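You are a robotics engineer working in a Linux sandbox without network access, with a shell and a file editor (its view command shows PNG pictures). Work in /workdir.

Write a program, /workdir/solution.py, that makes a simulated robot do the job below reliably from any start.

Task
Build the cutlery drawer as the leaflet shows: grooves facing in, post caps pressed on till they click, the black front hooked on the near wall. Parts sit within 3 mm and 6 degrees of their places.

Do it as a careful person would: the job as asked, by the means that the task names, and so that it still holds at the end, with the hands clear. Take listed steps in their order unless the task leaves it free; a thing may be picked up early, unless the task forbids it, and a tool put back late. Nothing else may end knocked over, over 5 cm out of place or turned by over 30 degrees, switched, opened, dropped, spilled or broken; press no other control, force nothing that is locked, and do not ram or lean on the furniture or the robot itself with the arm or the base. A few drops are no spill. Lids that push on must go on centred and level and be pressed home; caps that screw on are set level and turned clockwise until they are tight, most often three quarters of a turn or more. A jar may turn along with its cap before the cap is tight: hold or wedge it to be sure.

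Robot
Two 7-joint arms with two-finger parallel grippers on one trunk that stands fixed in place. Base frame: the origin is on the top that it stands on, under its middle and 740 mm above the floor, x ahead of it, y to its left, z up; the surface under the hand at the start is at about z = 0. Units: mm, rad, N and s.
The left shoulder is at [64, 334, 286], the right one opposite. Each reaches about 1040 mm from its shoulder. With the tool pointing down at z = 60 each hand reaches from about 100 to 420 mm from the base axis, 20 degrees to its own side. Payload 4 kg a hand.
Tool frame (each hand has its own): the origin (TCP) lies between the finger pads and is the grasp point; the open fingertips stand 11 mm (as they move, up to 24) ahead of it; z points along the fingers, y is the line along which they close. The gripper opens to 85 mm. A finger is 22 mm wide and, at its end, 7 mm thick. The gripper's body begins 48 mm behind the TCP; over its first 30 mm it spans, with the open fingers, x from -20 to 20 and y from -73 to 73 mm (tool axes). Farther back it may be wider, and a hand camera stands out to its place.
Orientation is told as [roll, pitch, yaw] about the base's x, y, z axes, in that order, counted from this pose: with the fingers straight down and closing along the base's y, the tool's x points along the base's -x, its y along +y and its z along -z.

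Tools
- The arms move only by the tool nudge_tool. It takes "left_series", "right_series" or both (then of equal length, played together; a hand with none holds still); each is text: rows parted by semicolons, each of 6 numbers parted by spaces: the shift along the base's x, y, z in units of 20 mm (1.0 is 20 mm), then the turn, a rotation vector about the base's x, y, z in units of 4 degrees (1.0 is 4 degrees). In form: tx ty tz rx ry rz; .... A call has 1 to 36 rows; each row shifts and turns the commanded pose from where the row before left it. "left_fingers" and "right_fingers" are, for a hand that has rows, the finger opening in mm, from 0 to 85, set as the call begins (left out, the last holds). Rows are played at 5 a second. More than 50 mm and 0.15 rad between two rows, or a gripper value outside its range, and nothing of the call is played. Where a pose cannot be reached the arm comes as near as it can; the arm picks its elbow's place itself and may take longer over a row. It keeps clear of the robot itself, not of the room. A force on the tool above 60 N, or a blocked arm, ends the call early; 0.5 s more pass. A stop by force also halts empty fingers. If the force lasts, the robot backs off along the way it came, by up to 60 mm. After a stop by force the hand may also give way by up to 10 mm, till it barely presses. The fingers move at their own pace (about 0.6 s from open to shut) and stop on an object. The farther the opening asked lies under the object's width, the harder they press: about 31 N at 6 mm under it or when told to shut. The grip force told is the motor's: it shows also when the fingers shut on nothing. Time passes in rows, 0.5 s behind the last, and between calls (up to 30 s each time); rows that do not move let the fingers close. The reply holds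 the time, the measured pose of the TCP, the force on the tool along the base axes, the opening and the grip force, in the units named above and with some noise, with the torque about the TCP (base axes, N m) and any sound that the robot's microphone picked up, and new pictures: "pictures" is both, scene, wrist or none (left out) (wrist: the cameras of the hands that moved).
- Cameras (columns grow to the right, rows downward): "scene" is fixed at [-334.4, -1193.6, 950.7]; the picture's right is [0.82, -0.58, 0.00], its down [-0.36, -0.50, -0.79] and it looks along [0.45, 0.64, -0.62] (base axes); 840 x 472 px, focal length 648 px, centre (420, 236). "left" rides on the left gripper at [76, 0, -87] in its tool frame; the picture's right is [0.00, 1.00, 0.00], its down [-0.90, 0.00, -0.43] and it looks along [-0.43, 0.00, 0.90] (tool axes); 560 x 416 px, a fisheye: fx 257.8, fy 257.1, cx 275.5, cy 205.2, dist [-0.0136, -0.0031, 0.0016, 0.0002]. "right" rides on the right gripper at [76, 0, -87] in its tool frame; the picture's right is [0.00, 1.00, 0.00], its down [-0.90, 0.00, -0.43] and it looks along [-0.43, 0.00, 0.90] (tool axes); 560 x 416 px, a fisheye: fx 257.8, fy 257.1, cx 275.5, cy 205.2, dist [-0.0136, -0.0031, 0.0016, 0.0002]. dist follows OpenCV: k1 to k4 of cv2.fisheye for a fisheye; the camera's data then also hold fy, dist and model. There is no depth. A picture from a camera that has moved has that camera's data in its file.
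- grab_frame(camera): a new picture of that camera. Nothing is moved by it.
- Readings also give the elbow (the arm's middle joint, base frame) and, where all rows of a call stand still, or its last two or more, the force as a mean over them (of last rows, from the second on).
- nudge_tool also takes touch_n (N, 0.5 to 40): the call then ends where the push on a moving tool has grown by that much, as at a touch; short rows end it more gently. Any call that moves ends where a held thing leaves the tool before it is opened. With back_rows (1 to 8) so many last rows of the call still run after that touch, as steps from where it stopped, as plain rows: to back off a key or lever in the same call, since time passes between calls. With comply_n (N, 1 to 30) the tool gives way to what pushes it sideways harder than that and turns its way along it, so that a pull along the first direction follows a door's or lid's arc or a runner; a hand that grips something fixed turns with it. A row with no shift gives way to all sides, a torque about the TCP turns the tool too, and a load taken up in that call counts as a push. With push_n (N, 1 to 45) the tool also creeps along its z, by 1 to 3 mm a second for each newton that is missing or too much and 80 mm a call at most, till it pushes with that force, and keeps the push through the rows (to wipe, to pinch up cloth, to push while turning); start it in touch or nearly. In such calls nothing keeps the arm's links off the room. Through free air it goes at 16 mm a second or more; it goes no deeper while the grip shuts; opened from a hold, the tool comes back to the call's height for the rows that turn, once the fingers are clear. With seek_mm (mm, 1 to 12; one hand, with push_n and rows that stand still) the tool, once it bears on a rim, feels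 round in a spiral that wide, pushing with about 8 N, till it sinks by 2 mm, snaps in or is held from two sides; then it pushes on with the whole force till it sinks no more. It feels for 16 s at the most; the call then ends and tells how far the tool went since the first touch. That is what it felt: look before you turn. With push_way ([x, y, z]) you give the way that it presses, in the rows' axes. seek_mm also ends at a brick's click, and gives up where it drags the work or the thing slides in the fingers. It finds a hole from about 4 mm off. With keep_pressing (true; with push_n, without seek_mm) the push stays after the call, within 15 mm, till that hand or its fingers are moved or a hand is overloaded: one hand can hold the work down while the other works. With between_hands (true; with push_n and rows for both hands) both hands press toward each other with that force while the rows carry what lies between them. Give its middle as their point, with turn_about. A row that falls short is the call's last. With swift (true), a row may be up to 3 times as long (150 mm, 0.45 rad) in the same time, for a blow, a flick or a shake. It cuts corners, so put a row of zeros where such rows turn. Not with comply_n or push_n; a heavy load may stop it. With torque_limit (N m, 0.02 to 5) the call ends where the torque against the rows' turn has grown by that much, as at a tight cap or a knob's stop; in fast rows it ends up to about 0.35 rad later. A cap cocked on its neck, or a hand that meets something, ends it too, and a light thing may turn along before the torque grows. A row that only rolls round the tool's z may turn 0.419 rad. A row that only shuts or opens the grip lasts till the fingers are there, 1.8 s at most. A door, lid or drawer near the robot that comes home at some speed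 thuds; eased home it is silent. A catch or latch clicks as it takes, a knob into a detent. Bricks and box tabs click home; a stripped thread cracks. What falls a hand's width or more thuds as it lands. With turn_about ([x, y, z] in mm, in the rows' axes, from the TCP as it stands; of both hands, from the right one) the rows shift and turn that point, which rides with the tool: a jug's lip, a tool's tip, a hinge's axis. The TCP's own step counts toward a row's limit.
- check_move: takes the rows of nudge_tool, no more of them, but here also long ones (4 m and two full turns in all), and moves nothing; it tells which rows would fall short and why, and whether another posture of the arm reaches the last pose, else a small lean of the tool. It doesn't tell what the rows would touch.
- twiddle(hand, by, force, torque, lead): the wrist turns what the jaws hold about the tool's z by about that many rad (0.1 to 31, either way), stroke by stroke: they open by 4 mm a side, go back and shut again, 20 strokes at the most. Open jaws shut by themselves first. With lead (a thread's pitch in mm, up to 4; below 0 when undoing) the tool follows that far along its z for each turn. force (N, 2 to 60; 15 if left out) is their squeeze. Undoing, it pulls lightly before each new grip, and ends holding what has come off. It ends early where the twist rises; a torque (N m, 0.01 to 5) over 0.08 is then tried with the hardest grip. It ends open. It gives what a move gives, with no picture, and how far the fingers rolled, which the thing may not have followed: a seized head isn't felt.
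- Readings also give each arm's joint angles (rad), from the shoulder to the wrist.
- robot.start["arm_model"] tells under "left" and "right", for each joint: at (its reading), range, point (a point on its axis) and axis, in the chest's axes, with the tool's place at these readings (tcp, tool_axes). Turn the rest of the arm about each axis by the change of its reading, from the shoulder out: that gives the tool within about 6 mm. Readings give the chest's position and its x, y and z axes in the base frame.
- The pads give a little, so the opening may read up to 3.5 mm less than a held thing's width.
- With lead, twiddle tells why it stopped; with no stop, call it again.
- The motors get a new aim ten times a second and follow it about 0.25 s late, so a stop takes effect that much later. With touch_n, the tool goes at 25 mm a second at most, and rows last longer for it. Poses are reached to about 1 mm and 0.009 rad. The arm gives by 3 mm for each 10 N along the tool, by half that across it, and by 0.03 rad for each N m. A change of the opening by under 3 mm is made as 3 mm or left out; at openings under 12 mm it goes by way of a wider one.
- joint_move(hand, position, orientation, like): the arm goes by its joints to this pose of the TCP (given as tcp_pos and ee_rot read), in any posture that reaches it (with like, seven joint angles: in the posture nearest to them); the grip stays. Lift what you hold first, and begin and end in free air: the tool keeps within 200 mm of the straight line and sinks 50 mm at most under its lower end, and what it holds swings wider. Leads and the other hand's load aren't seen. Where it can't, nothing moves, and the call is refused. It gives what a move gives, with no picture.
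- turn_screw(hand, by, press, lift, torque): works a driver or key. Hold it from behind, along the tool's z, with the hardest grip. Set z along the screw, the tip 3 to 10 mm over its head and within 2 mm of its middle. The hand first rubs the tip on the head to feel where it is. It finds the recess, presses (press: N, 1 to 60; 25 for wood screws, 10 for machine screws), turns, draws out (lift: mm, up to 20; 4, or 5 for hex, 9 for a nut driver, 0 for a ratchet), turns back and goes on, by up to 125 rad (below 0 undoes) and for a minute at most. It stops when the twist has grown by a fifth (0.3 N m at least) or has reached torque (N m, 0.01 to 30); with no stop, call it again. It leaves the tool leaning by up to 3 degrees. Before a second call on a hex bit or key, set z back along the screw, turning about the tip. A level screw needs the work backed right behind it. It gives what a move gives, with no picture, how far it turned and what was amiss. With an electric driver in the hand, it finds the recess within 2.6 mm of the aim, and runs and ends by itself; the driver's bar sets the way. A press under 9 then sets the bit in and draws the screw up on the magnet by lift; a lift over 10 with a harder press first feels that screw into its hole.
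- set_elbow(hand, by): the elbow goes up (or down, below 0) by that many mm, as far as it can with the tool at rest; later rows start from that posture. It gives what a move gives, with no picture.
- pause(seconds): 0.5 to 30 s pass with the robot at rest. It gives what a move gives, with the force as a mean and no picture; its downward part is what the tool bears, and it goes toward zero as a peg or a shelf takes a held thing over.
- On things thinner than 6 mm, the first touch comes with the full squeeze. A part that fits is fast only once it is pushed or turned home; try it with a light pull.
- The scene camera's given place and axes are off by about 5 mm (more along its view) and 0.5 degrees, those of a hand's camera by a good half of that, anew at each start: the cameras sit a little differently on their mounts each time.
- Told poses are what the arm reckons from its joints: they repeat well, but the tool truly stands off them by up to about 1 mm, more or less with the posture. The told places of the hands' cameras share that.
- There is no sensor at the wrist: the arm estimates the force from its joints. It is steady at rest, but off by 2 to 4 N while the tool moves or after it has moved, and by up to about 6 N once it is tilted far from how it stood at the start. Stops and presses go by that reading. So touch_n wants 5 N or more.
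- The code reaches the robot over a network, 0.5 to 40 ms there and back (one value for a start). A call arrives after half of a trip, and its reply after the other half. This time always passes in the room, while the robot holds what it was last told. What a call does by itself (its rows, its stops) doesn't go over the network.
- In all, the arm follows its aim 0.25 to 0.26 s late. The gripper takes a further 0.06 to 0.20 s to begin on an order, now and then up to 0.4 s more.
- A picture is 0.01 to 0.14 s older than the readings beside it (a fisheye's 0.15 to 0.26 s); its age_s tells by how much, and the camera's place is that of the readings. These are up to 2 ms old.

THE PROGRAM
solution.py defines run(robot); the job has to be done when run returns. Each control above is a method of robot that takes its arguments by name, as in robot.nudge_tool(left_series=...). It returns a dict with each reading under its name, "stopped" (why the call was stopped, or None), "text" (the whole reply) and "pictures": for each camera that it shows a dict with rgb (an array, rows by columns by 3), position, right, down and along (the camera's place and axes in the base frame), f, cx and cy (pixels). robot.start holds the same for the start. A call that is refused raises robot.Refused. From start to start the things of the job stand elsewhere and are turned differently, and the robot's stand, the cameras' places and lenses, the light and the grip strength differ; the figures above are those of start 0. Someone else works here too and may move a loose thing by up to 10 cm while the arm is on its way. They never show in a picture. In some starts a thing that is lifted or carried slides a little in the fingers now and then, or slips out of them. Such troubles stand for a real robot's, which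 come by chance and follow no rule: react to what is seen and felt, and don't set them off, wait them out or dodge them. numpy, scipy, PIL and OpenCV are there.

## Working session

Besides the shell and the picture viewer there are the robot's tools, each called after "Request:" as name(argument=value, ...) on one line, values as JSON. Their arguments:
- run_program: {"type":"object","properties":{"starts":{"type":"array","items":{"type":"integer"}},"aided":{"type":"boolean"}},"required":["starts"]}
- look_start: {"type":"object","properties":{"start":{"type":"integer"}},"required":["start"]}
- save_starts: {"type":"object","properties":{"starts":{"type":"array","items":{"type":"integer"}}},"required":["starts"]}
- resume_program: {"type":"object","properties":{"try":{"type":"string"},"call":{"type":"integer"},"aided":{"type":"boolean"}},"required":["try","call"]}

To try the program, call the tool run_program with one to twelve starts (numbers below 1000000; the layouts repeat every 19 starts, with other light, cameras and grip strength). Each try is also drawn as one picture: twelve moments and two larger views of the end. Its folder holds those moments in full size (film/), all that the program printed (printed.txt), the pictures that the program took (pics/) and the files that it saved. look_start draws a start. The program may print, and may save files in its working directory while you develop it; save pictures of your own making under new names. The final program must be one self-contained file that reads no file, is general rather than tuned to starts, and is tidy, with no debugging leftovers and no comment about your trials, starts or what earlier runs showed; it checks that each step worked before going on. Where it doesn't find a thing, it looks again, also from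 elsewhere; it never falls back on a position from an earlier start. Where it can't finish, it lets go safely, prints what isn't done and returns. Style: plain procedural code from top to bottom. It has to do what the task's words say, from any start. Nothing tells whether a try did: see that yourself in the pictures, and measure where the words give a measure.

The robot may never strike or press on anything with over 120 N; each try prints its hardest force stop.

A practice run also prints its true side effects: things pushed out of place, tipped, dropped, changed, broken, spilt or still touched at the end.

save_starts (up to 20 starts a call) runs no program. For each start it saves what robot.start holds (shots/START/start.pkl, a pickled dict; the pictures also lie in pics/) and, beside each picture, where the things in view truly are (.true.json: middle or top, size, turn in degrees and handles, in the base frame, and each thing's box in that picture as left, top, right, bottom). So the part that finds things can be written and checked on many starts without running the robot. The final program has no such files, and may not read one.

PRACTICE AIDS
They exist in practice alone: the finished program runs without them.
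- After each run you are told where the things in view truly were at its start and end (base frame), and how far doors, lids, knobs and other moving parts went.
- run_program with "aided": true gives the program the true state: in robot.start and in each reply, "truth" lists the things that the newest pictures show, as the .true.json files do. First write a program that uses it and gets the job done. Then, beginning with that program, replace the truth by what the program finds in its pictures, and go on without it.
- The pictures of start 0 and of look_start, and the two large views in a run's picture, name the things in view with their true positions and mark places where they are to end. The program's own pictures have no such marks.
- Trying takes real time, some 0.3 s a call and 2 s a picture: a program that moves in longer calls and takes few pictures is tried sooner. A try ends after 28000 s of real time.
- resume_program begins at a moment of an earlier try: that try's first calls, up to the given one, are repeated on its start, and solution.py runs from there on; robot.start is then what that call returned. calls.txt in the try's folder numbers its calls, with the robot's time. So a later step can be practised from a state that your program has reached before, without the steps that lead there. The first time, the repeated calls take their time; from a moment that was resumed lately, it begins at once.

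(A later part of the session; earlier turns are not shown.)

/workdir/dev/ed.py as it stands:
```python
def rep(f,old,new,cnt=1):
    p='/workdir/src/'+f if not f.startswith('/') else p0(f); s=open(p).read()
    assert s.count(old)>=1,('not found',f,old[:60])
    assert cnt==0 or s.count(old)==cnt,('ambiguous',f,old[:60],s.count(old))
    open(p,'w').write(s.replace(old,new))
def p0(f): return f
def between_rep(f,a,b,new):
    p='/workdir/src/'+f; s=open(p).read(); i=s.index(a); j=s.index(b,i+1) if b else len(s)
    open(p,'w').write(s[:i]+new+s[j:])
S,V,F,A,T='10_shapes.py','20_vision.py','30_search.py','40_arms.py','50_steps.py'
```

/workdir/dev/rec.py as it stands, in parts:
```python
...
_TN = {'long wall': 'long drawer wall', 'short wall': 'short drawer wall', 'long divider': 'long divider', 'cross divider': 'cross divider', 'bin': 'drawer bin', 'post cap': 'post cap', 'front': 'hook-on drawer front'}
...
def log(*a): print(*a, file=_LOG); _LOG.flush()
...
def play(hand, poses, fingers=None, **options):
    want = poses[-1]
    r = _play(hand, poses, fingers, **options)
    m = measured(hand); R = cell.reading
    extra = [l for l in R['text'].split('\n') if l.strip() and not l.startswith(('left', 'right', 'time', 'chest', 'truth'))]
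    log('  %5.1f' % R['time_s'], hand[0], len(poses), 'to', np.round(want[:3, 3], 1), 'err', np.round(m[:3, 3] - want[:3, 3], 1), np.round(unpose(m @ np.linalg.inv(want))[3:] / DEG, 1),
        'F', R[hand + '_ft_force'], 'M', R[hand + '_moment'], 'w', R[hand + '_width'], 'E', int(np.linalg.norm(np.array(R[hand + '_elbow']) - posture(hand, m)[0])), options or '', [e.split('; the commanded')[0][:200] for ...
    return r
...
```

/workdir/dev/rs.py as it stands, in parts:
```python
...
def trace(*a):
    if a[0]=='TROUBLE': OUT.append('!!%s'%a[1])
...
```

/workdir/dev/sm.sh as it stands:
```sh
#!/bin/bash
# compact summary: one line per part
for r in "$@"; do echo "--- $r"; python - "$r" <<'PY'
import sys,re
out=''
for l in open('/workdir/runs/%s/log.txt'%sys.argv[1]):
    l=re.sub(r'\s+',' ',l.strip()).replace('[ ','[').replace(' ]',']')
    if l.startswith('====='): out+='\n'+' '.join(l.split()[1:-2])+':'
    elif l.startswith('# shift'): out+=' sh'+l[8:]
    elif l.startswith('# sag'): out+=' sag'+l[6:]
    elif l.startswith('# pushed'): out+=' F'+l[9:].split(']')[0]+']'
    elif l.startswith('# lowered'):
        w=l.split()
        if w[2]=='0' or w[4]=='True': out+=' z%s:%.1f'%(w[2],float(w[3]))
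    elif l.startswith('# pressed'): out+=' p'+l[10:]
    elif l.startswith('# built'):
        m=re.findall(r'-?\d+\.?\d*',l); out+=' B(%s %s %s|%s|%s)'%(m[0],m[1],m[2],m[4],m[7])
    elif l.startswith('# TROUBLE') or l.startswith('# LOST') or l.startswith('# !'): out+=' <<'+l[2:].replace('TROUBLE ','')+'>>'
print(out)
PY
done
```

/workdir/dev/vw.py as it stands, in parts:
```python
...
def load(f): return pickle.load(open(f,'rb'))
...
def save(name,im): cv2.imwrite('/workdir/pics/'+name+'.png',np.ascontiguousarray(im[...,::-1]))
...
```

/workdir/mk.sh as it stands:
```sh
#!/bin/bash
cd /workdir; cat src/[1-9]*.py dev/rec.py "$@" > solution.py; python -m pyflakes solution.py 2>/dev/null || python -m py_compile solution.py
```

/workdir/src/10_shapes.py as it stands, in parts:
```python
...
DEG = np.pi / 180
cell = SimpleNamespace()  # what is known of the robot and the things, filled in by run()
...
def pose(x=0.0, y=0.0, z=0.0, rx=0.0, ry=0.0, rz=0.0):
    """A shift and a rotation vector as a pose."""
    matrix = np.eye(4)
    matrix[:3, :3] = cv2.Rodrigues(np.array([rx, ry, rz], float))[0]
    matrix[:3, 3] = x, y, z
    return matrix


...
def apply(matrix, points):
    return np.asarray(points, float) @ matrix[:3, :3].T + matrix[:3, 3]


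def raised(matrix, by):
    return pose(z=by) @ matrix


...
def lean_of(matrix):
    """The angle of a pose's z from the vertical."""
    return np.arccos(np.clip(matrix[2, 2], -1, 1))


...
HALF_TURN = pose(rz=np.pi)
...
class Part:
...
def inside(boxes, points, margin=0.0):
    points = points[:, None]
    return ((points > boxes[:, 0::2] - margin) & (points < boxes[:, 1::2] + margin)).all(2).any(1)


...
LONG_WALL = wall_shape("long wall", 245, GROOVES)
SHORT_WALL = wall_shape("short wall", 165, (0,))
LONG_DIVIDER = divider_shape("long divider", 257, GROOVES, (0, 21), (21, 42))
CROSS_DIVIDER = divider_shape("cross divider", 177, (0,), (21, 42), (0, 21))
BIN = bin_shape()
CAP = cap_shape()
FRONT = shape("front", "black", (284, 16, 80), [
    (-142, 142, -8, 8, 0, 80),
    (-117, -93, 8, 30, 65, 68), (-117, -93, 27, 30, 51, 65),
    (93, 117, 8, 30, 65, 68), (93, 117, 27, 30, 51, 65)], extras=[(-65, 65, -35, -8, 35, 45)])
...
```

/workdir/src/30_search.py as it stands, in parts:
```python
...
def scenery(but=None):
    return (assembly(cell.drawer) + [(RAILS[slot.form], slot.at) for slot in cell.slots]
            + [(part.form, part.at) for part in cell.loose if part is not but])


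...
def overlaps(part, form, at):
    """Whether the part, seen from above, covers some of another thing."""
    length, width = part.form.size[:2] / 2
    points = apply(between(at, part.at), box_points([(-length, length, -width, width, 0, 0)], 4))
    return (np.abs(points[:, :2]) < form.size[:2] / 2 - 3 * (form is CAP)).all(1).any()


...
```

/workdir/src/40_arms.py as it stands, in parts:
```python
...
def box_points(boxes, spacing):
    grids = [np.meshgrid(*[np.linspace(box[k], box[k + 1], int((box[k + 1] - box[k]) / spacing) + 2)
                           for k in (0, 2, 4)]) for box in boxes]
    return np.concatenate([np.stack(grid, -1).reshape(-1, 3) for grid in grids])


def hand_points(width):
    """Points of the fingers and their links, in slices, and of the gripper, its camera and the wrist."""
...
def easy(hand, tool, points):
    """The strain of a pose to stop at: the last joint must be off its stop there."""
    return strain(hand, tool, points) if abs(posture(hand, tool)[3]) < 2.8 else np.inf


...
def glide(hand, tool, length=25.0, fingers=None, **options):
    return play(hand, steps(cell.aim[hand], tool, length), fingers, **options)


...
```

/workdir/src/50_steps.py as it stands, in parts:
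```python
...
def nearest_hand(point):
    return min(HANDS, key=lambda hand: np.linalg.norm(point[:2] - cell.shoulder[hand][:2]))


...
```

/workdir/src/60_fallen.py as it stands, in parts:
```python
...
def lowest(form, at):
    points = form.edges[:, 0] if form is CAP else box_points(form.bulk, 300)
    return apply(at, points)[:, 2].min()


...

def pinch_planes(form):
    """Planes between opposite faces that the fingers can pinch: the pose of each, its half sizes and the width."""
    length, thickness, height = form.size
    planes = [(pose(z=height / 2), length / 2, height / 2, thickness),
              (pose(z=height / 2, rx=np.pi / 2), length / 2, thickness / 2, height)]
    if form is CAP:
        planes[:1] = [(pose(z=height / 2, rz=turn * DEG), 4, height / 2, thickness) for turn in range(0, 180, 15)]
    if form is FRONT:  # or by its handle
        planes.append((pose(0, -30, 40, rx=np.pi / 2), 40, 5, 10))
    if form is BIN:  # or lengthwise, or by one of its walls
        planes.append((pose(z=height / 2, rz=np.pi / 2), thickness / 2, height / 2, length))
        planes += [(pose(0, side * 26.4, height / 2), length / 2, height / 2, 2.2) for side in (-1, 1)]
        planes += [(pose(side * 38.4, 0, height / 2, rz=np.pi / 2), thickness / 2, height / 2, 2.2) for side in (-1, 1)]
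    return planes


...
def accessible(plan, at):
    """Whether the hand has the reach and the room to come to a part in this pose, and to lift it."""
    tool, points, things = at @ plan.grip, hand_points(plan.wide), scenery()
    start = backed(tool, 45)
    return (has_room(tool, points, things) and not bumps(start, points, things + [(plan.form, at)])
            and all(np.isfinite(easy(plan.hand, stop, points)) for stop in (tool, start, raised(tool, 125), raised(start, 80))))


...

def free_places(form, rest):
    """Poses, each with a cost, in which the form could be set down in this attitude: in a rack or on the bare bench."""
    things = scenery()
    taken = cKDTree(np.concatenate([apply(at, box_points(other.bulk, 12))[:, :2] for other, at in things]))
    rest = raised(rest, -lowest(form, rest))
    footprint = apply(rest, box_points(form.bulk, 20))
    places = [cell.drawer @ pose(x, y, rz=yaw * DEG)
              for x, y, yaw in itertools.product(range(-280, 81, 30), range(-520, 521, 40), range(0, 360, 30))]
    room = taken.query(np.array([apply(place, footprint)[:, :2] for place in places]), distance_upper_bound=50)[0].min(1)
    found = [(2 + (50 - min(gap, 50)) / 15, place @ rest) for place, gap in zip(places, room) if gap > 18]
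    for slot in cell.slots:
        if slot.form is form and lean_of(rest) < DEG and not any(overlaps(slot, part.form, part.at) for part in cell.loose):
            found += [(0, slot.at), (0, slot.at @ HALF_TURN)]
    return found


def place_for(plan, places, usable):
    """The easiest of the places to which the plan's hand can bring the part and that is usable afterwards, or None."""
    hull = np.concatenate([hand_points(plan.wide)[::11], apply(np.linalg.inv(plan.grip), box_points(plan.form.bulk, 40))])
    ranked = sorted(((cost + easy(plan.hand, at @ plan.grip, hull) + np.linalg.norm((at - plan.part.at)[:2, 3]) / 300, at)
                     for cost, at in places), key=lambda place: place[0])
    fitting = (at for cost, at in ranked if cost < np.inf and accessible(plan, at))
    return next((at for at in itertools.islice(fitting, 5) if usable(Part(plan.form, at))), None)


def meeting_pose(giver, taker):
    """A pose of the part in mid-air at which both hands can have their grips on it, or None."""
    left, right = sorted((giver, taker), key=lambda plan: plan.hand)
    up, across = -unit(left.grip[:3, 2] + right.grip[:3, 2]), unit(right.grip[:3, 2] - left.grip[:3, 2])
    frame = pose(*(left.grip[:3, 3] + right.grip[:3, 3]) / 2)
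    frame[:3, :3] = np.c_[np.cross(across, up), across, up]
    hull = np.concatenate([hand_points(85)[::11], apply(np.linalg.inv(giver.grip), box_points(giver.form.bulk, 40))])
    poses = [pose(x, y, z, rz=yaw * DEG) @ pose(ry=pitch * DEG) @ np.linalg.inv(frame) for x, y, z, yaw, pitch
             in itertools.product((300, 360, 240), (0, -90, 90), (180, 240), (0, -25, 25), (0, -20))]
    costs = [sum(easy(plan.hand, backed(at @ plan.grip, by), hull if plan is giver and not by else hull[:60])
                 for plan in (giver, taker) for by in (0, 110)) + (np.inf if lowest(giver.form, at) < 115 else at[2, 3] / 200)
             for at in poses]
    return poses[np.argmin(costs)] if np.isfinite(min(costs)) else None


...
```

```bash
cd /workdir && python - <<'EOF'
exec(open('dev/ed.py').read())
R='60_fallen.py'
rep(R,"range(-280, 81, 30), range(-520, 521, 40), range(0, 360, 30))]","range(-280, 81, 45), range(-520, 521, 65), range(0, 360, 30))]")
between_rep(R,"def place_for(plan","def meeting_pose(",'''def place_for(plan, places, usable):
    """The easiest of the places to which the plan's hand can bring the part and that is usable afterwards, or None."""
    hull = np.concatenate([hand_points(plan.wide)[::11], apply(np.linalg.inv(plan.grip), box_points(plan.form.bulk, 40))])
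    costs = [cost + easy(plan.hand, at @ plan.grip, hull) + np.linalg.norm((at - plan.part.at)[:2, 3]) / 600 for cost, at in places]
    fitting = (places[k][1] for k in np.argsort(costs) if costs[k] < np.inf and accessible(plan, places[k][1]))
    return next((at for at in itertools.islice(fitting, 6) if usable(Part(plan.form, at))), None)


''')
rep(R,'''    found = [(2 + (50 - min(gap, 50)) / 15, place @ rest) for place, gap in zip(places, room) if gap > 18]
''','''    reach = [np.linalg.norm(place[:2, 3] - cell.shoulder[nearest_hand(place[:3, 3])][:2]) for place in places]
    found = [(2 + (50 - min(gap, 50)) / 15 + abs(far - 400) / 80, place @ rest)
             for place, gap, far in zip(places, room, reach) if gap > 18]
''')
EOF
(OMP_NUM_THREADS=1 timeout 570 python dev/rs.py pc:flat:18 b:upside:6 b:flat:6 > /tmp/a.txt 2>&1 &
OMP_NUM_THREADS=1 timeout 570 python dev/rs.py pc:upside:18 f:hooks:6 f:handle:6 ld:flat:6 > /tmp/b.txt 2>&1; wait); cat /tmp/a.txt /tmp/b.txt | cut -c1-200
```

```text
0 pc flat 0 [-139. -116.   12.] low 0  FAIL no hand can stand the fallen post cap up -> [-132. -113.   12.] cpu 1.3 t 0
1 pc flat 1 [-79. -12.  84.] low 72 [l w24 lean45] z1.0 ok -> [  80. -455.    0.] cpu 1.4 t 22
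5 pc flat 2 [-181.  -96.   12.] low 0 [r w15 lean15] z0.0 [r w24 lean46] z1.0 ok -> [  80. -390.    0.] cpu 3.9 t 54
4 pc flat 3 [-192.  -48.   12.] low 0 [l w24 lean30] z1.0 ok -> [  80. -390.    0.] cpu 1.8 t 22
2 pc flat 4 [-110.   27.   23.] low 11  FAIL no hand can stand the fallen post cap up -> [-105.   21.   23.] cpu 1.1 t 0
6 pc flat 5 [-73.  47.  78.] low 66 [r w24 lean46] z1.0 ok -> [  80. -455.    0.] cpu 1.3 t 24
0 pc flat 6 [-201.   10.   12.] low 0 [l w15 lean30] z0.0 [r w24 lean30] z1.0 ok -> [ 35. 195.   0.] cpu 6.4 t 60
1 pc flat 7 [-84. -22.  84.] low 72 [l w24 lean45] z1.0 ok -> [  80. -455.    0.] cpu 1.2 t 21
5 pc flat 8 [-94. -15.  84.] low 72 [l w24 lean30] z1.0 ok -> [  80. -325.    0.] cpu 1.8 t 27
4 pc flat 9 [-210.   59.   12.] low 0 [r w15 lean0] z0.0 [l w24 lean45] z1.0 ok -> [  80. -455.    0.] cpu 3.6 t 58
2 pc flat 10 [-154.  -62.   12.] low 0 [l w15 lean15] z0.0 [l w24 lean45] z1.0 ok -> [ 80. 455.   0.] cpu 3.5 t 47
6 pc flat 11 [-85.  66.  84.] low 72 [l w24 lean45] z1.0 ok -> [  80. -455.    0.] cpu 1.6 t 21
0 pc flat 12 [-73.  53.  79.] low 67 [l w24 lean45] z1.0 ok -> [ 80. 455.   0.] cpu 2.6 t 25
1 pc flat 13 [-57.   2.  80.] low 68 [l w24 lean45] z1.0 ok -> [  80. -455.    0.] cpu 1.3 t 22
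5 pc flat 14 [-154.  -20.   27.] low 15 [r w15 lean0] z0.0 [l w24 lean45] z1.0 ok -> [  80. -390.    0.] cpu 5.4 t 59
4 pc flat 15 [-156.  -43.   12.] low 0 [r w15 lean0] z0.0 [l w24 lean45] z1.0 ok -> [  80. -455.    0.] cpu 4.0 t 57
2 pc flat 16 [-136.   37.   12.] low 0  FAIL no hand can stand the fallen post cap up -> [-131.   32.   12.] cpu 0.6 t 0
6 pc flat 17 [-130.   32.   12.] low 0 [r w24 lean0] z0.0 [r w24 lean45] z1.0 ok -> [  80. -455.    0.] cpu 3.3 t 61
0 b upside 0 [  -4. -395.   42.] low 14 [r w79 lean45] z0.0 [r w79 lean45] z1.0 ok -> [-235. -455.    0.] cpu 3.0 t 44
1 b upside 1 [ -42. -235.   42.] low 14 [r w55 lean44] z0.0 [r w55 lean44] z1.0 ok -> [  80. -260.    0.] cpu 3.8 t 44
5 b upside 2 [  51. -352.   28.] low 0 [l w55 lean45] z0.0 [r w55 lean45] z1.0 ok -> [  80. -390.    0.] cpu 2.5 t 59
4 b upside 3 [-193. -341.   28.] low 0 [l w55 lean45] z0.0 [r w55 lean45] z1.0 ok -> [  80. -455.    0.] cpu 2.5 t 57
2 b upside 4 [  83. -294.   28.] low 0 [r w55 lean45] z0.0 [r w55 lean30] z1.0 ok -> [  80. -260.    0.] cpu 2.1 t 49
6 b upside 5 [  27. -124.  100.] low 72 [l w55 lean44] z0.0 [r w55 lean44] z1.0 ok -> [  80. -455.    0.] cpu 2.6 t 59
0 b flat 0 [  -4. -395.   42.] low 14 [r w79 lean45] z1.0 ok -> [-235. -455.    0.] cpu 0.3 t 22
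1 b flat 1 [ -42. -235.   42.] low 14 [l w79 lean30] z1.0 ok -> [  80. -260.    0.] cpu 0.5 t 22
5 b flat 2 [  51. -352.   28.] low 0 [l w79 lean45] z1.0 ok -> [  80. -390.    0.] cpu 0.5 t 34
4 b flat 3 [-193. -341.   28.] low 0 [r w79 lean45] z1.0 ok -> [  35. -520.    0.] cpu 0.4 t 24
2 b flat 4 [  83. -294.   28.] low 0 [r w79 lean30] z1.0 ok -> [-235. -455.    0.] cpu 0.4 t 25
6 b flat 5 [  27. -124.  100.] low 72 [r w79 lean45] z1.0 ok -> [  80. -260.    0.] cpu 0.5 t 22
0 pc upside 0 [-139. -116.    8.] low -0 [r w24 lean45] z0.0 [l w24 lean45] z1.0 ok -> [ 80. 455.   0.] cpu 4.3 t 54
1 pc upside 1 [-79. -12.  80.] low 72 [l w24 lean45] z0.0 [r w24 lean45] z1.0 ok -> [  80. -455.    0.] cpu 5.3 t 55
5 pc upside 2 [-181.  -96.    8.] low 0 [l w24 lean45] z0.0 [r w24 lean45] z1.0 ok -> [  80. -390.    0.] cpu 5.1 t 57
4 pc upside 3 [-192.  -48.    8.] low -0 [l w24 lean45] z0.0 [r w24 lean45] z1.0 ok -> [  80. -455.    0.] cpu 5.4 t 57
2 pc upside 4 [-110.   27.   20.] low 12  FAIL no hand can stand the fallen post cap up -> [-110.   27.   28.] cpu 1.4 t 0
6 pc upside 5 [-73.  47.  76.] low 68 [l w24 lean45] z0.0 [r w24 lean45] z1.0 ok -> [  80. -455.    0.] cpu 5.3 t 55
0 pc upside 6 [-201.   10.    8.] low 0 [r w24 lean45] z0.0 [l w24 lean45] z1.0 ok -> [ 80. 455.   0.] cpu 3.7 t 55
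1 pc upside 7 [-84. -22.  80.] low 72 [l w24 lean44] z0.0 [r w24 lean44] z1.0 ok -> [  80. -455.    0.] cpu 5.5 t 56
5 pc upside 8 [-94. -15.  80.] low 72 [l w24 lean45] z0.0 [r w24 lean45] z1.0 ok -> [  80. -390.    0.] cpu 6.1 t 57
4 pc upside 9 [-210.   59.    8.] low -0 [l w24 lean44] z0.0 [r w24 lean44] z1.0 ok -> [  80. -455.    0.] cpu 4.5 t 56
2 pc upside 10 [-154.  -62.    8.] low 0 [l w24 lean0] z-1.0 [l w24 lean44] z0.0 [l w24 lean44] z1.0 ok -> [ 80. 455.   0.] cpu 7.7 t 73
6 pc upside 11 [-85.  66.  80.] low 72 [l w24 lean45] z0.0 [r w24 lean45] z1.0 ok -> [  80. -455.    0.] cpu 5.8 t 56
0 pc upside 12 [-73.  53.  76.] low 68 [r w24 lean45] z0.0 [l w24 lean45] z1.0 ok -> [ 80. 455.   0.] cpu 5.8 t 50
1 pc upside 13 [-57.   2.  76.] low 68 [l w24 lean45] z0.0 [r w24 lean45] z1.0 ok -> [  80. -455.    0.] cpu 5.8 t 55
5 pc upside 14 [-154.  -20.   23.] low 15 [r w24 lean44] z0.0 [r w24 lean44] z1.0 ok -> [  80. -390.    0.] cpu 5.7 t 52
4 pc upside 15 [-156.  -43.    8.] low -0 [l w24 lean45] z0.0 [r w24 lean44] z1.0 ok -> [  80. -455.    0.] cpu 5.6 t 57
2 pc upside 16 [-136.   37.    8.] low -0 [l w24 lean0] z-1.0 [l w24 lean45] z0.0 [l w24 lean45] z1.0 ok -> [ 80. 455.   0.] cpu 8.3 t 78
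6 pc upside 17 [-130.   32.    8.] low -0 [r w24 lean0] z-1.0 [r w24 lean45] z0.0 [r w24 lean45] z1.0 ok -> [  80. -455.    0.] cpu 7.2 t 77
0 f hooks 0 [-85. 217. 105.] low 82 [l w10 lean37] [r w16 lean45] z1.0 ok -> [-132.  325.    4.] cpu 3.4 t 75
1 f hooks 1 [-71. 233. 111.] low 88 [l w10 lean27] [r w16 lean43] z1.0 ok -> [  80. -455.    0.] cpu 1.5 t 38
5 f hooks 2 [-124.  264.   37.] low 14 [l w10 lean27] [r w16 lean43] z1.0 ok -> [  80. -390.    0.] cpu 2.5 t 49
4 f hooks 3 [-189.  319.   23.] low -0 [l w10 lean37] [r w16 lean45] z1.0 ok -> [  80. -455.    0.] cpu 1.3 t 39
2 f hooks 4 [-61. 183. 110.] low 87 [r w10 lean27] [l w16 lean46] z1.0 ok -> [-10. 520.   0.] cpu 1.8 t 43
6 f hooks 5 [-101.  162.   97.] low 74 [l w10 lean49] [r w16 lean48] z1.0 ok -> [  80. -455.    0.] cpu 1.7 t 55
0 f handle 0 [-85. 217. 103.] low 72  FAIL the right hand finds no clear way -> [-53. 218.  79.] cpu 1.7 t 0
1 f handle 1 [-71. 233. 116.] low 85 [l w16 lean58] z1.0 ok -> [-145.  520.    0.] cpu 0.4 t 29
5 f handle 2 [-124.  264.   45.] low 14 [l w16 lean52] z1.0 ok -> [-132.  325.    4.] cpu 0.4 t 38
4 f handle 3 [-189.  319.   45.] low 14 [l w16 lean54] z1.0 ok -> [-132.  325.    4.] cpu 0.4 t 46
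2 f handle 4 [-61. 183. 112.] low 81 [l w80 lean37] [r w16 lean44] z1.0 ok -> [-132.  325.    4.] cpu 2.5 t 52
6 f handle 5 [-101.  162.  111.] low 80 [l w80 lean37] [r w16 lean45] z1.0 ok -> [  80. -455.    0.] cpu 2.0 t 39
0 ld flat 0 [ 34. 217.  75.] low 72 [l w42 lean0] [r w6 lean48] z1.0 ok -> [ 60. 325.   4.] cpu 3.6 t 55
1 ld flat 1 [ 62. 233.  75.] low 72 [l w42 lean0] [r w6 lean48] z1.0 ok -> [-280.  -65.    0.] cpu 2.1 t 48
5 ld flat 2 [ 38. 264.  17.] low 14 [l w42 lean0] [r w6 lean45] z1.0 ok -> [-235. -195.    0.] cpu 1.0 t 40
4 ld flat 3 [ -7. 319.  17.] low 14 [l w42 lean0] [r w6 lean48] z1.0 ok -> [  80. -520.    0.] cpu 1.4 t 52
2 ld flat 4 [ 22. 183.  75.] low 72 [l w42 lean0] [r w6 lean48] z1.0 ok -> [ 60. 325.   4.] cpu 2.6 t 55
6 ld flat 5 [ -2. 162.  75.] low 72 [l w42 lean0] [r w6 lean48] z1.0 ok -> [  80. -520.    0.] cpu 2.2 t 44
```

```bash
cd /workdir && python - <<'EOF'
import pickle,numpy as np,cv2,sys
sys.path.insert(0,'dev')
from vw import save,grid,up
ims=[]
for k in (0,1,5,4):
    s=pickle.load(open(f'shots/{k}/start.pkl','rb')); p=s['pictures']['scene']
    im=p['rgb'].copy(); R=np.array([p['right'],p['down'],p['along']]); D=(340,-280) if k==0 else (340,220) if k==5 else (390,170)
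    for x in (-280,-100,80):
        for y in range(-520,521,130):
            l=R@(np.array([D[0]+x,D[1]+y,0])-p['position']); u=l[:2]/l[2]*p['f']+(p['cx'],p['cy'])
            cv2.circle(im,(int(u[0]),int(u[1])),3,(255,0,255),-1)
    ims.append(im)
save('bench',np.vstack([np.hstack(ims[:2]),np.hstack(ims[2:])])) if False else cv2.imwrite('pics/bench.png',np.vstack([np.hstack(ims[:2]),np.hstack(ims[2:])])[...,::-1])
EOF
```

```text
(no output)
```

View /workdir/pics/bench.png

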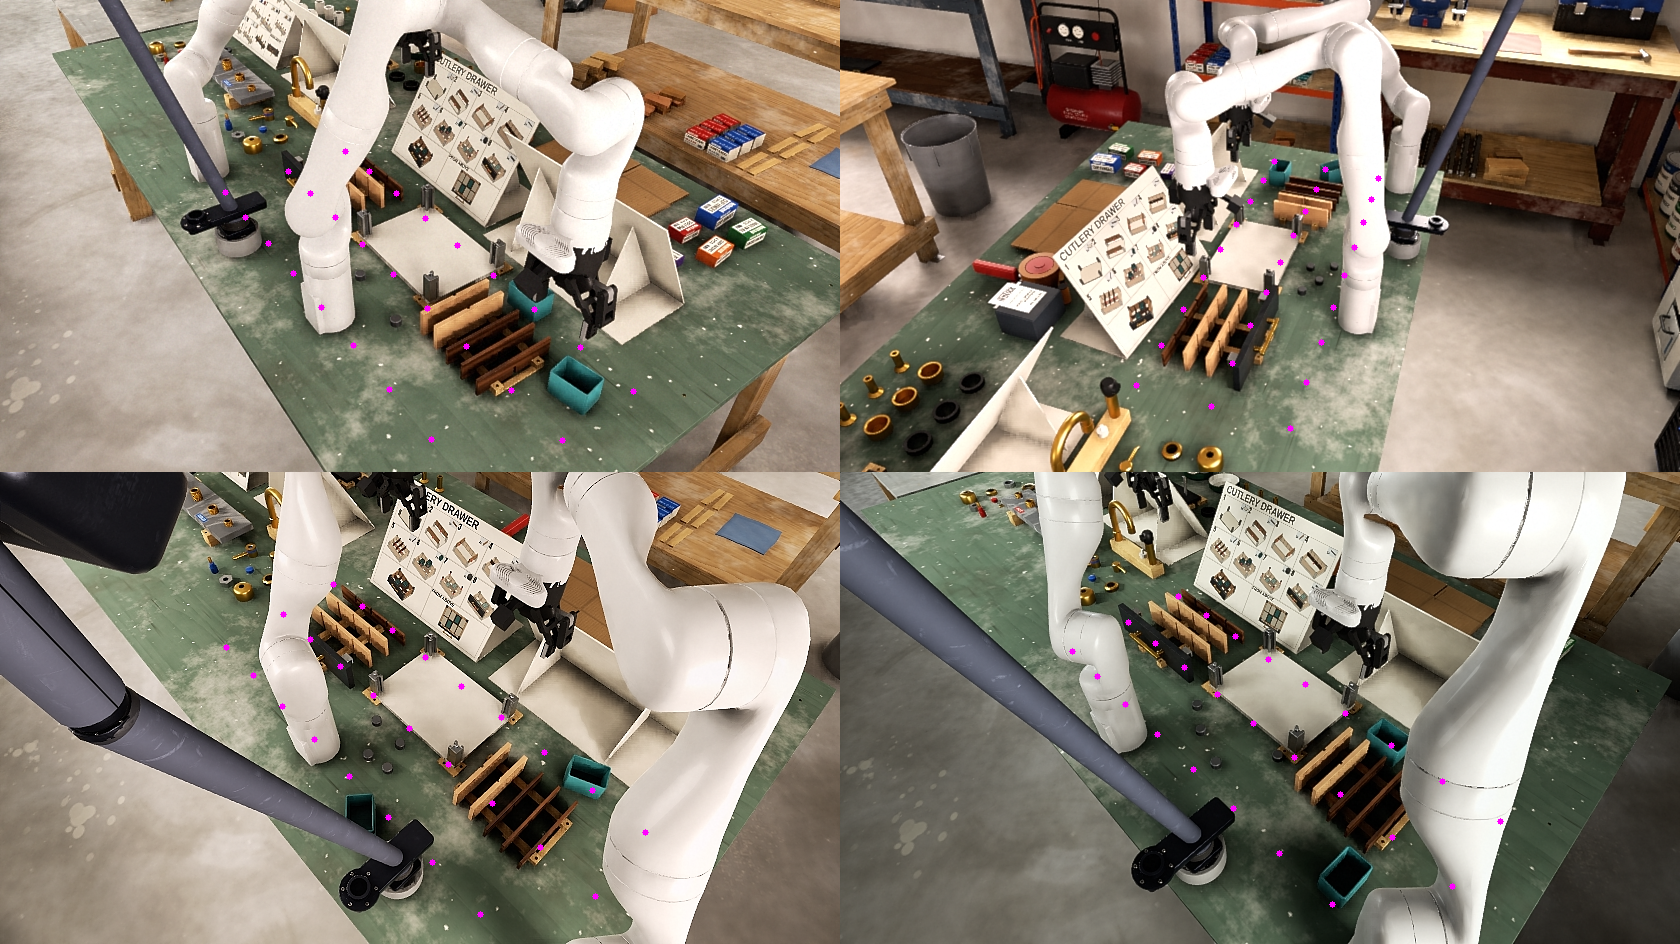

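```bash
cd /workdir && python - <<'EOF'
exec(open('dev/ed.py').read())
R='60_fallen.py'
between_rep(R,"def free_places(form","def place_for(",'''def free_places(form, rest):
    """Poses, each with a cost, in which the form could be set down in this attitude: in a rack or on the bare bench."""
    taken = cKDTree(np.concatenate([apply(at, box_points(other.bulk, 12))[:, :2] for other, at in scenery()]))
    rest, found = raised(rest, -lowest(form, rest)), []
    footprint = apply(rest, box_points(form.bulk, 20))
    for x, y, yaw in itertools.product(range(-280, 81, 45), range(-520, 456, 65), range(0, 360, 30)):
        local = pose(x, y, rz=yaw * DEG)
        place = cell.drawer @ local
        room = min(50, taken.query(apply(place, footprint)[:, :2], distance_upper_bound=50)[0].min())
        reach = min(np.linalg.norm((place[:, 3] - np.r_[shoulder, 1])[:2]) for shoulder in cell.shoulder.values())
        if room > 18 and inside(WORKPLACE, apply(local, footprint)).all():
            found.append((2 + (50 - room) / 15 + abs(reach - 400) / 80, place @ rest))
    for slot in cell.slots:
        if slot.form is form and lean_of(rest) < DEG and not any(overlaps(slot, part.form, part.at) for part in cell.loose):
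            found += [(0, slot.at), (0, slot.at @ HALF_TURN)]
    return found


''')
rep(R,"reach = min(np.linalg.norm((place[:, 3] - np.r_[shoulder, 1])[:2]) for shoulder in cell.shoulder.values())","reach = min(np.linalg.norm(place[:2, 3] - shoulder[:2]) for shoulder in cell.shoulder.values())")
rep(R,"def pinch_planes(form)","WORKPLACE = np.array([(-320, 100, -560, 480, -10, 300)])  # the part of the bench that is this job's, in the drawer's frame\n\n\ndef pinch_planes(form)")
rep(R,"part up\n\nWORK","part up\n\nWORK")
EOF
cat >> dev/rec.py <<'EOF'
_locate = locate
def locate(form, place):
    try:
        part = _locate(form, place)
        c = apply(part.at, (0, 0, form.size[2] / 2))
    finally:
        near = [t for t in cell.reading.get('truth') or [] if t.get('name') == _TN[form.name] and 'centre' in t]
        for t in sorted(near, key=lambda t: np.linalg.norm(np.array(t['centre'])[:2] - place[:2]))[:3]:
            trace('truly', t['centre'], 'tilt', t.get('tilt'), 'yaw', t.get('yaw'), t.get('foot_top_z'))
    return part
EOF
cat > dev/drop.py <<'EOF'

# ---- development only: lets go of loads on purpose, early in the transport
_RNG = [None]; _DONE = set()
DROP_P = {LONG_WALL: 0.5, SHORT_WALL: 0.5, LONG_DIVIDER: 0.6, CROSS_DIVIDER: 0.35, BIN: 0.5, CAP: 0.4, FRONT: 1.0}
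_take_aim = take_aim
def take_aim(load):
    if _RNG[0] is None: _RNG[0] = np.random.default_rng(int(abs(cell.robot.start['left_tcp_pos'][0] * 10 + np.asarray(cell.robot.start['pictures']['left']['rgb']).sum())))
    rng = _RNG[0]
    if len(cell.built) not in _DONE:
        _DONE.add(len(cell.built))
        if rng.random() < DROP_P[load.form]:
            here = cell.aim[load.hand]; way = (cell.drawer @ load.seat)[:3, 3] - (here @ load.held)[:3, 3]
            f = max(0, rng.uniform(-0.15, 0.45)); up = 0 if f == 0 else max(0, 108 - (here @ load.held)[2, 3])
            glide(load.hand, raised(here, up))
            glide(load.hand, pose(way[0] * f, way[1] * f, up) @ here @ pose(*rng.normal(0, 2, 2), 0, *rng.normal(0, 0.03, 3)))
            trace('!DROP', load.form.name, np.round((cell.aim[load.hand] @ load.held)[:3, 3]))
            play(load.hand, [cell.aim[load.hand]] * 3, min(85, load.width + 8))
            play(load.hand, [cell.aim[load.hand]] * 3, max(0, load.width - 8))
    return _take_aim(load)
EOF
cat > dev/ev2.sh <<'EOF'
#!/bin/bash
# events of a run
for r in "$@"; do echo "--- $r"; grep -E '^(=====|# (TROUBLE|LOST|!|located|truly|rescue|set down|colour))' /workdir/runs/$r/log.txt | sed -E 's/ +/ /g; s/\[ /[/g; s/\. / /g;s/\.\]/]/g' | awk '/^=====/{h=$0;next}{if(h){print h;h=""};print}' | cut -c1-200; done
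EOF
chmod +x dev/ev2.sh; ./mk.sh dev/drop.py; OMP_NUM_THREADS=1 python dev/rs.py ld:flat:3 | cut -c1-200
```

```text
0 ld flat 0 [ 34. 217.  75.] low 72 [l w42 lean0] [r w6 lean48] z1.0 ok -> [ 60. 325.   4.] cpu 3.8 t 55
1 ld flat 1 [ 62. 233.  75.] low 72 [l w42 lean0] [r w6 lean48] z1.0 ok -> [-235. -130.    0.] cpu 2.2 t 49
5 ld flat 2 [ 38. 264.  17.] low 14 [l w42 lean0] [r w6 lean45] z1.0 ok -> [-235. -195.    0.] cpu 0.9 t 40
```

Request:
run_program(starts=[52,53], aided=true)

```text
start 52: the program ran to its end; ended at 923 s after 491 calls; force stops 0; side effects: fc spout was pushed out of place; picture: runs/017_start52/film.png
truly, at the start (base frame, mm): long drawer wall middle [340.0, 495.0, 34.0], turned -90.0 degrees; short drawer wall middle [310.0, -30.0, 34.0], turned 180.0 degrees; drawer bin middle [464.0, -33.0, 28.0], turned 12.0 degrees; long drawer wall middle [395.0, 495.0, 34.0], turned -90.0 degrees; short drawer wall middle [310.0, -74.0, 34.0], turned 180.0 degrees; drawer bin middle [465.0, -249.0, 28.0], turned 111.0 degrees; long divider middle [450.0, 495.0, 25.0], turned -90.0 degrees; cross divider middle [310.0, -118.0, 25.0], turned 0.0 degrees; cross divider middle [310.0, -162.0, 25.0], turned 0.0 degrees; cross divider middle [310.0, -206.0, 25.0], turned 0.0 degrees; hook-on drawer front middle [262.0, 495.0, 44.0], turned -90.0 degrees; post cap middle [249.0, 251.0, 8.0], turned 123.0 degrees; post cap middle [189.0, 267.0, 8.0], turned -90.0 degrees; post cap middle [220.0, 162.0, 8.0], turned 25.0 degrees; post cap middle [230.0, 90.0, 8.0], turned -97.0 degrees; side sprayer middle [473.0, 800.0, 73.0], turned -90.0 degrees
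truly, at the end (base frame, mm): long drawer wall middle [301.0, 170.0, 42.0], turned -90.0 degrees; short drawer wall middle [391.0, 300.0, 42.0], turned 0.0 degrees; drawer bin middle [464.0, -33.0, 28.0], turned 12.0 degrees; long drawer wall middle [481.0, 171.0, 42.0], turned -90.0 degrees; short drawer wall middle [315.0, -80.0, 21.0], turned 177.0 degrees; drawer bin middle [465.0, -249.0, 28.0], turned 111.0 degrees; long divider middle [450.0, 495.0, 25.0], turned -90.0 degrees; cross divider middle [310.0, -121.0, 25.0], turned 0.0 degrees; cross divider middle [310.0, -162.0, 25.0], turned 0.0 degrees; cross divider middle [310.0, -206.0, 25.0], turned 0.0 degrees; hook-on drawer front middle [262.0, 495.0, 44.0], turned -90.0 degrees; post cap middle [249.0, 251.0, 8.0], turned 123.0 degrees; post cap middle [189.0, 267.0, 8.0], turned -90.0 degrees; post cap middle [220.0, 162.0, 8.0], turned 25.0 degrees; post cap middle [230.0, 90.0, 8.0], turned -97.0 degrees; trim bell middle [250.0, 825.0, 17.0], turned -90.0 degrees
Not done: the left hand did not get there (it fell short)
Not built in: short wall, long divider, cross divider, cross divider, cross divider, bin, bin, post cap, post cap, post cap, post cap, front

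start 53: the program ran to its end; ended at 606 s after 330 calls; force stops 0; side effects: none; picture: runs/017_start53/film.png
truly, at the start (base frame, mm): long drawer wall middle [289.0, 77.0, 34.0], turned -89.0 degrees; short drawer wall middle [260.0, -480.0, 34.0], turned 180.0 degrees; drawer bin middle [399.0, -510.0, 28.0], turned 11.0 degrees; long drawer wall middle [345.0, 45.0, 34.0], turned -90.0 degrees; short drawer wall middle [260.0, -524.0, 34.0], turned 180.0 degrees; drawer bin middle [256.0, -790.0, 28.0], turned 1.0 degrees; long divider middle [400.0, 45.0, 25.0], turned -90.0 degrees; cross divider middle [260.0, -568.0, 25.0], turned 0.0 degrees; cross divider middle [260.0, -612.0, 25.0], turned 0.0 degrees; cross divider middle [260.0, -656.0, 25.0], turned 0.0 degrees; hook-on drawer front middle [212.0, 45.0, 44.0], turned -90.0 degrees; post cap middle [125.0, -190.0, 8.0], turned 103.0 degrees; post cap middle [199.0, -155.0, 8.0], turned 52.0 degrees; post cap middle [189.0, -210.0, 8.0], turned -100.0 degrees; post cap middle [167.0, -315.0, 8.0], turned -95.0 degrees; drawer leaflet middle [573.0, 3.0, 133.0], turned -95.0 degrees
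truly, at the end (base frame, mm): long drawer wall middle [263.0, 107.0, 19.0], turned -84.0 degrees; short drawer wall middle [260.0, -480.0, 34.0], turned 180.0 degrees; drawer bin middle [399.0, -510.0, 28.0], turned 11.0 degrees; long drawer wall middle [345.0, 45.0, 34.0], turned -90.0 degrees; short drawer wall middle [260.0, -524.0, 34.0], turned 180.0 degrees; drawer bin middle [256.0, -790.0, 28.0], turned 1.0 degrees; long divider middle [400.0, 45.0, 25.0], turned -90.0 degrees; cross divider middle [260.0, -568.0, 25.0], turned 0.0 degrees; cross divider middle [260.0, -612.0, 25.0], turned 0.0 degrees; cross divider middle [260.0, -656.0, 25.0], turned 0.0 degrees; hook-on drawer front middle [212.0, 45.0, 44.0], turned -89.0 degrees; post cap middle [125.0, -190.0, 8.0], turned 103.0 degrees; post cap middle [199.0, -155.0, 8.0], turned 52.0 degrees; post cap middle [189.0, -210.0, 8.0], turned -100.0 degrees; post cap middle [167.0, -315.0, 8.0], turned -95.0 degrees; gooseneck spout middle [425.0, 489.0, 95.0], turned 0.0 degrees
Not done: no hand can stand the fallen long wall up
Not built in: long wall, long wall, short wall, short wall, long divider, cross divider, cross divider, cross divider, bin, bin, post cap, post cap, post cap, post cap, front
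```

```bash
cd /workdir; dev/ev2.sh 017_start52 017_start53; dev/sm.sh 017_start52
```

```text
--- 017_start52
===== 1 long wall 133.2 cpu 20
# !DROP long wall [335 431 108]
# TROUBLE the long wall is not in the fingers
# LOST [300 171 95]
# colour 0.35 [319 315 82] [-40 -50 1]
# colour 0.46 [349 391 25] [3 -73 -17]
# located long wall [347.9 388.3 14.4] [7 -83 2] 0.77
# truly [480.0, 171.0, 42.0] tilt 0 yaw -90.0 [12.0, 72.0]
# truly [365.0, 439.0, 20.0] tilt 92 yaw -107.0 [0.0, 40.0]
# rescue left 60.0 [7.49 -7.49 30 -1.48 -0.61 0.61] [321.71 120.02 208.7 -0.45 -0.91 1.84]
# rescue right 10.0 [-36.63 0 62.22 3.11 -0 0.41] [154.31 106.38 0.11 0 0 2.09]
# set down 0.04
# colour 0.67 [129 155 30] [-0 0 -89]
# colour 0.6 [128 156 31] [0 -1 89]
# located long wall [128.2 155.3 30.4] [-0 0 90] 1.01
# truly [129.0, 154.0, 30.0] tilt 180 yaw -60.0 [0.0, 60.0]
# truly [480.0, 171.0, 42.0] tilt 0 yaw -90.0 [12.0, 72.0]
===== 2 short wall 347.7 cpu 30
# !DROP short wall [316 -54 108]
# TROUBLE the short wall is not in the fingers
# LOST [390 302 95]
# colour 0.19 [546 441 88] [-28 40 -38]
# colour 0.3 [570 451 73] [32 -11 -56]
# located short wall [569.6 450.9 71.6] [-34 -8 55] 0.42
# truly [310.0, -30.0, 34.0] tilt 0 yaw 180.0 [4.0, 64.0]
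# truly [316.0, -53.0, 46.0] tilt 0 yaw 177.0 [16.0, 76.0]
# rescue left 60.0 [-56.34 7.59 30 1.32 1.01 1.01] [303.62 12.7 187.43 0.67 0.51 -1.24]
# rescue right 10.0 [0 0 62.3 3.14 0 0 ] [309.58 -72.94 4.06 0 0 0 ]
# TROUBLE the short wall is not in the fingers
# LOST [570 434 72]
# colour 0.3 [659 399 132] [-66 -16 -17]
# colour 0.24 [760 386 83] [-42 11 46]
# located short wall [756.7 386.4 81.6] [-43 11 45] 0.43
# truly [310.0, -30.0, 34.0] tilt 0 yaw 180.0 [4.0, 64.0]
# truly [316.0, -53.0, 46.0] tilt 0 yaw 177.0 [16.0, 76.0]
# TROUBLE no hand can stand the fallen short wall up
# colour 0.21 [672 467 75] [-19 -4 71]
# colour 0.21 [748 480 121] [31 -46 -28]
# located short wall [746.8 480.5 121.5] [-31 -49 24] 0.64
# truly [310.0, -30.0, 34.0] tilt 0 yaw 180.0 [4.0, 64.0]
# truly [316.0, -53.0, 46.0] tilt 0 yaw 177.0 [16.0, 76.0]
# TROUBLE no hand can stand the fallen short wall up
# colour 0.3 [711 418 133] [39 -50 -8]
# colour 0.42 [676 455 135] [52 -23 -29]
# located short wall [674.4 453.7 135 ] [52 23 29] 0.31
# truly [310.0, -30.0, 34.0] tilt 0 yaw 180.0 [4.0, 64.0]
# truly [316.0, -53.0, 46.0] tilt 0 yaw 177.0 [16.0, 76.0]
# TROUBLE the short wall is not found where it was lost
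# TROUBLE the short wall does not go into its place
# set down -1.71
===== 3 short wall 716.6 cpu 59
# TROUBLE no short wall was found that a hand can take to its place
# TROUBLE the left hand did not get there (it fell short)
# TROUBLE the left hand did not get there (it fell short)
# TROUBLE the left hand did not get there (stopped in row 2 (left hand): the arm was blocked (hand on something outside); the commanded pose is now the measured one)
# TROUBLE the left hand did not get there (it fell short)
# TROUBLE the fingers met something on their way to the short wall
# colour 0.28 [495 859 30] [0 -9 81]
# colour 0.31 [494 862 31] [1 -5 -85]
# located short wall [494.2 863.2 29 ] [3 2 86] 0.34
# truly [391.0, 300.0, 42.0] tilt 0 yaw 0.0 [12.0, 72.0]
# truly [315.0, -80.0, 21.0] tilt 90 yaw 177.0 [16.0, 26.0]
# TROUBLE the short wall is not found where it was lost
# TROUBLE the left hand did not get there (it fell short)
# TROUBLE the left hand did not get there (it fell short)
# TROUBLE the left hand did not get there (it fell short)
# TROUBLE the left hand did not get there (stopped in row 3 (left hand): the arm was blocked (hand on something outside); the commanded pose is now the measured one)
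# TROUBLE the left hand did not get there (it fell short)
--- 017_start53
===== 0 long wall 85.2 cpu 19
# !DROP long wall [295 71 108]
# TROUBLE the long wall is not in the fingers
# LOST [429 -280 95]
# colour 0.13 [308 -19 106] [-52 -37 6]
# colour 0.43 [266 98 40] [8 55 34]
# located long wall [265.1 101.5 36.9] [-7 -54 35] 0.61
# truly [345.0, 45.0, 34.0] tilt 0 yaw -90.0 [4.0, 64.0]
# truly [263.0, 107.0, 19.0] tilt 89 yaw -84.0 [0.0, 39.0]
# TROUBLE no hand can stand the fallen long wall up
# colour 0.54 [265 108 36] [7 58 31]
# colour 0.54 [264 105 30] [-1 69 -21]
# located long wall [262.6 107.5 20.2] [-6 -83 4] 0.87
# truly [263.0, 107.0, 19.0] tilt 89 yaw -84.0 [0.0, 39.0]
# truly [345.0, 45.0, 34.0] tilt 0 yaw -90.0 [4.0, 64.0]
# TROUBLE no hand can stand the fallen long wall up
# colour 0.59 [264 107 25] [-7 76 13]
# colour 0.52 [264 106 25] [-5 81 8]
# located long wall [262.8 107.6 19.3] [-7 -83 1] 0.86
# truly [263.0, 107.0, 19.0] tilt 89 yaw -84.0 [0.0, 39.0]
# truly [345.0, 45.0, 34.0] tilt 0 yaw -90.0 [4.0, 64.0]
# TROUBLE no hand can stand the fallen long wall up
# colour 0.58 [264 108 26] [6 73 -16]
# colour 0.53 [264 103 25] [-0 63 -27]
# located long wall [262.7 106.5 26 ] [-6 -74 15] 0.69
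# truly [263.0, 107.0, 19.0] tilt 89 yaw -84.0 [0.0, 39.0]
# truly [345.0, 45.0, 34.0] tilt 0 yaw -90.0 [4.0, 64.0]
# TROUBLE no hand can stand the fallen long wall up
# colour 0.56 [265 107 25] [4 66 23]
# colour 0.51 [265 107 36] [-8 -61 28]
# located long wall [263.1 107.6 31.4] [-7 -67 22] 0.6
# truly [263.0, 107.0, 19.0] tilt 89 yaw -84.0 [0.0, 39.0]
# truly [345.0, 45.0, 34.0] tilt 0 yaw -90.0 [4.0, 64.0]
# TROUBLE no hand can stand the fallen long wall up
# colour 0.59 [263 108 23] [-5 78 11]
# colour 0.53 [264 103 25] [0 63 -27]
# located long wall [262.9 105.8 26 ] [-6 -74 15] 0.69
# truly [263.0, 107.0, 19.0] tilt 89 yaw -84.0 [0.0, 39.0]
# truly [345.0, 45.0, 34.0] tilt 0 yaw -90.0 [4.0, 64.0]
# TROUBLE no hand can stand the fallen long wall up
# colour 0.59 [265 107 24] [-3 67 -23]
# colour 0.54 [265 103 26] [3 61 -29]
# located long wall [263.2 104.9 25.5] [-4 -72 17] 0.66
# truly [263.0, 107.0, 19.0] tilt 89 yaw -84.0 [0.0, 39.0]
# truly [345.0, 45.0, 34.0] tilt 0 yaw -90.0 [4.0, 64.0]
# TROUBLE no hand can stand the fallen long wall up
# colour 0.55 [271 108 40] [-5 40 -50]
# colour 0.54 [264 103 25] [1 62 -28]
# located long wall [262.9 105.9 26 ] [-5 -73 16] 0.7
# truly [263.0, 107.0, 19.0] tilt 89 yaw -84.0 [0.0, 39.0]
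# truly [345.0, 45.0, 34.0] tilt 0 yaw -90.0 [4.0, 64.0]
# TROUBLE no hand can stand the fallen long wall up
# colour 0.59 [264 108 27] [8 81 3]
# colour 0.53 [265 103 27] [3 60 -30]
# located long wall [263 105.4 25.9] [-4 -72 18] 0.65
# truly [263.0, 107.0, 19.0] tilt 89 yaw -84.0 [0.0, 39.0]
# truly [345.0, 45.0, 34.0] tilt 0 yaw -90.0 [4.0, 64.0]
# TROUBLE no hand can stand the fallen long wall up
# colour 0.6 [263 108 24] [-5 73 16]
# colour 0.52 [264 107 28] [-3 66 -24]
# located long wall [262.2 108.3 25.6] [-6 -76 13] 0.78
# truly [263.0, 107.0, 19.0] tilt 89 yaw -84.0 [0.0, 39.0]
# truly [345.0, 45.0, 34.0] tilt 0 yaw -90.0 [4.0, 64.0]
# TROUBLE no hand can stand the fallen long wall up
# colour 0.58 [265 107 26] [-3 66 -24]
# colour 0.52 [264 106 25] [-4 80 9]
# located long wall [262.7 107.7 19.8] [-7 -83 0] 0.87
# truly [263.0, 107.0, 19.0] tilt 89 yaw -84.0 [0.0, 39.0]
# truly [345.0, 45.0, 34.0] tilt 0 yaw -90.0 [4.0, 64.0]
# TROUBLE no hand can stand the fallen long wall up
--- 017_start52

0 long wall 79.5: sh0.32 sag0.54 F[0.5 -1.4] z0:-0.2 B(0.8 -0. -0.9|-0.14|0.91)
1 long wall 133.2: <<!DROP long wall [335. 431. 108.]>> <<the long wall is not in the fingers>> <<LOST [300. 171. 95.]>> sh-2.11 sag0.18 F[-3. 0.1] z0:0.0 B(-0.1 0.5 0.3|0.37|0.98)
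2 short wall 347.7: <<!DROP short wall [316. -54. 108.]>> <<the short wall is not in the fingers>> <<LOST [390. 302. 95.]>> <<the short wall is not in the fingers>> <<LOST [570. 434. 72.]>> <<no hand can stand the fallen short wall up>> <<no hand can stand the fallen short wall up>> <<the short wall is not found where it was lost>> sh-0.88 sag0.2 F[-2.5 0.6] z0:38.5 <<the short wall does not go into its place>> sh-1.14 sag0.2 F[0.8 0.1] z0:0.2 B(-0.2 -0.3 -1.1|0.12|0.83)
3 short wall 716.6: <<no short wall was found that a hand can take to its place>> <<the left hand did not get there (it fell short)>> <<the left hand did not get there (it fell short)>> <<the left hand did not get there (stopped in row 2 (left hand): the arm was blocked (hand on something outside); the commanded pose is now the measured one)>> <<the left hand did not get there (it fell short)>> <<the fingers met something on their way to the short wall>> <<the short wall is not found where it was lost>> <<the left hand did not get there (it fell short)>> <<the left hand did not get there (it fell short)>> <<the left hand did not get there (it fell short)>> <<the left hand did not get there (stopped in row 3 (left hand): the arm was blocked (hand on something outside); the commanded pose is now the measured one)>> <<the left hand did not get there (it fell short)>>
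```

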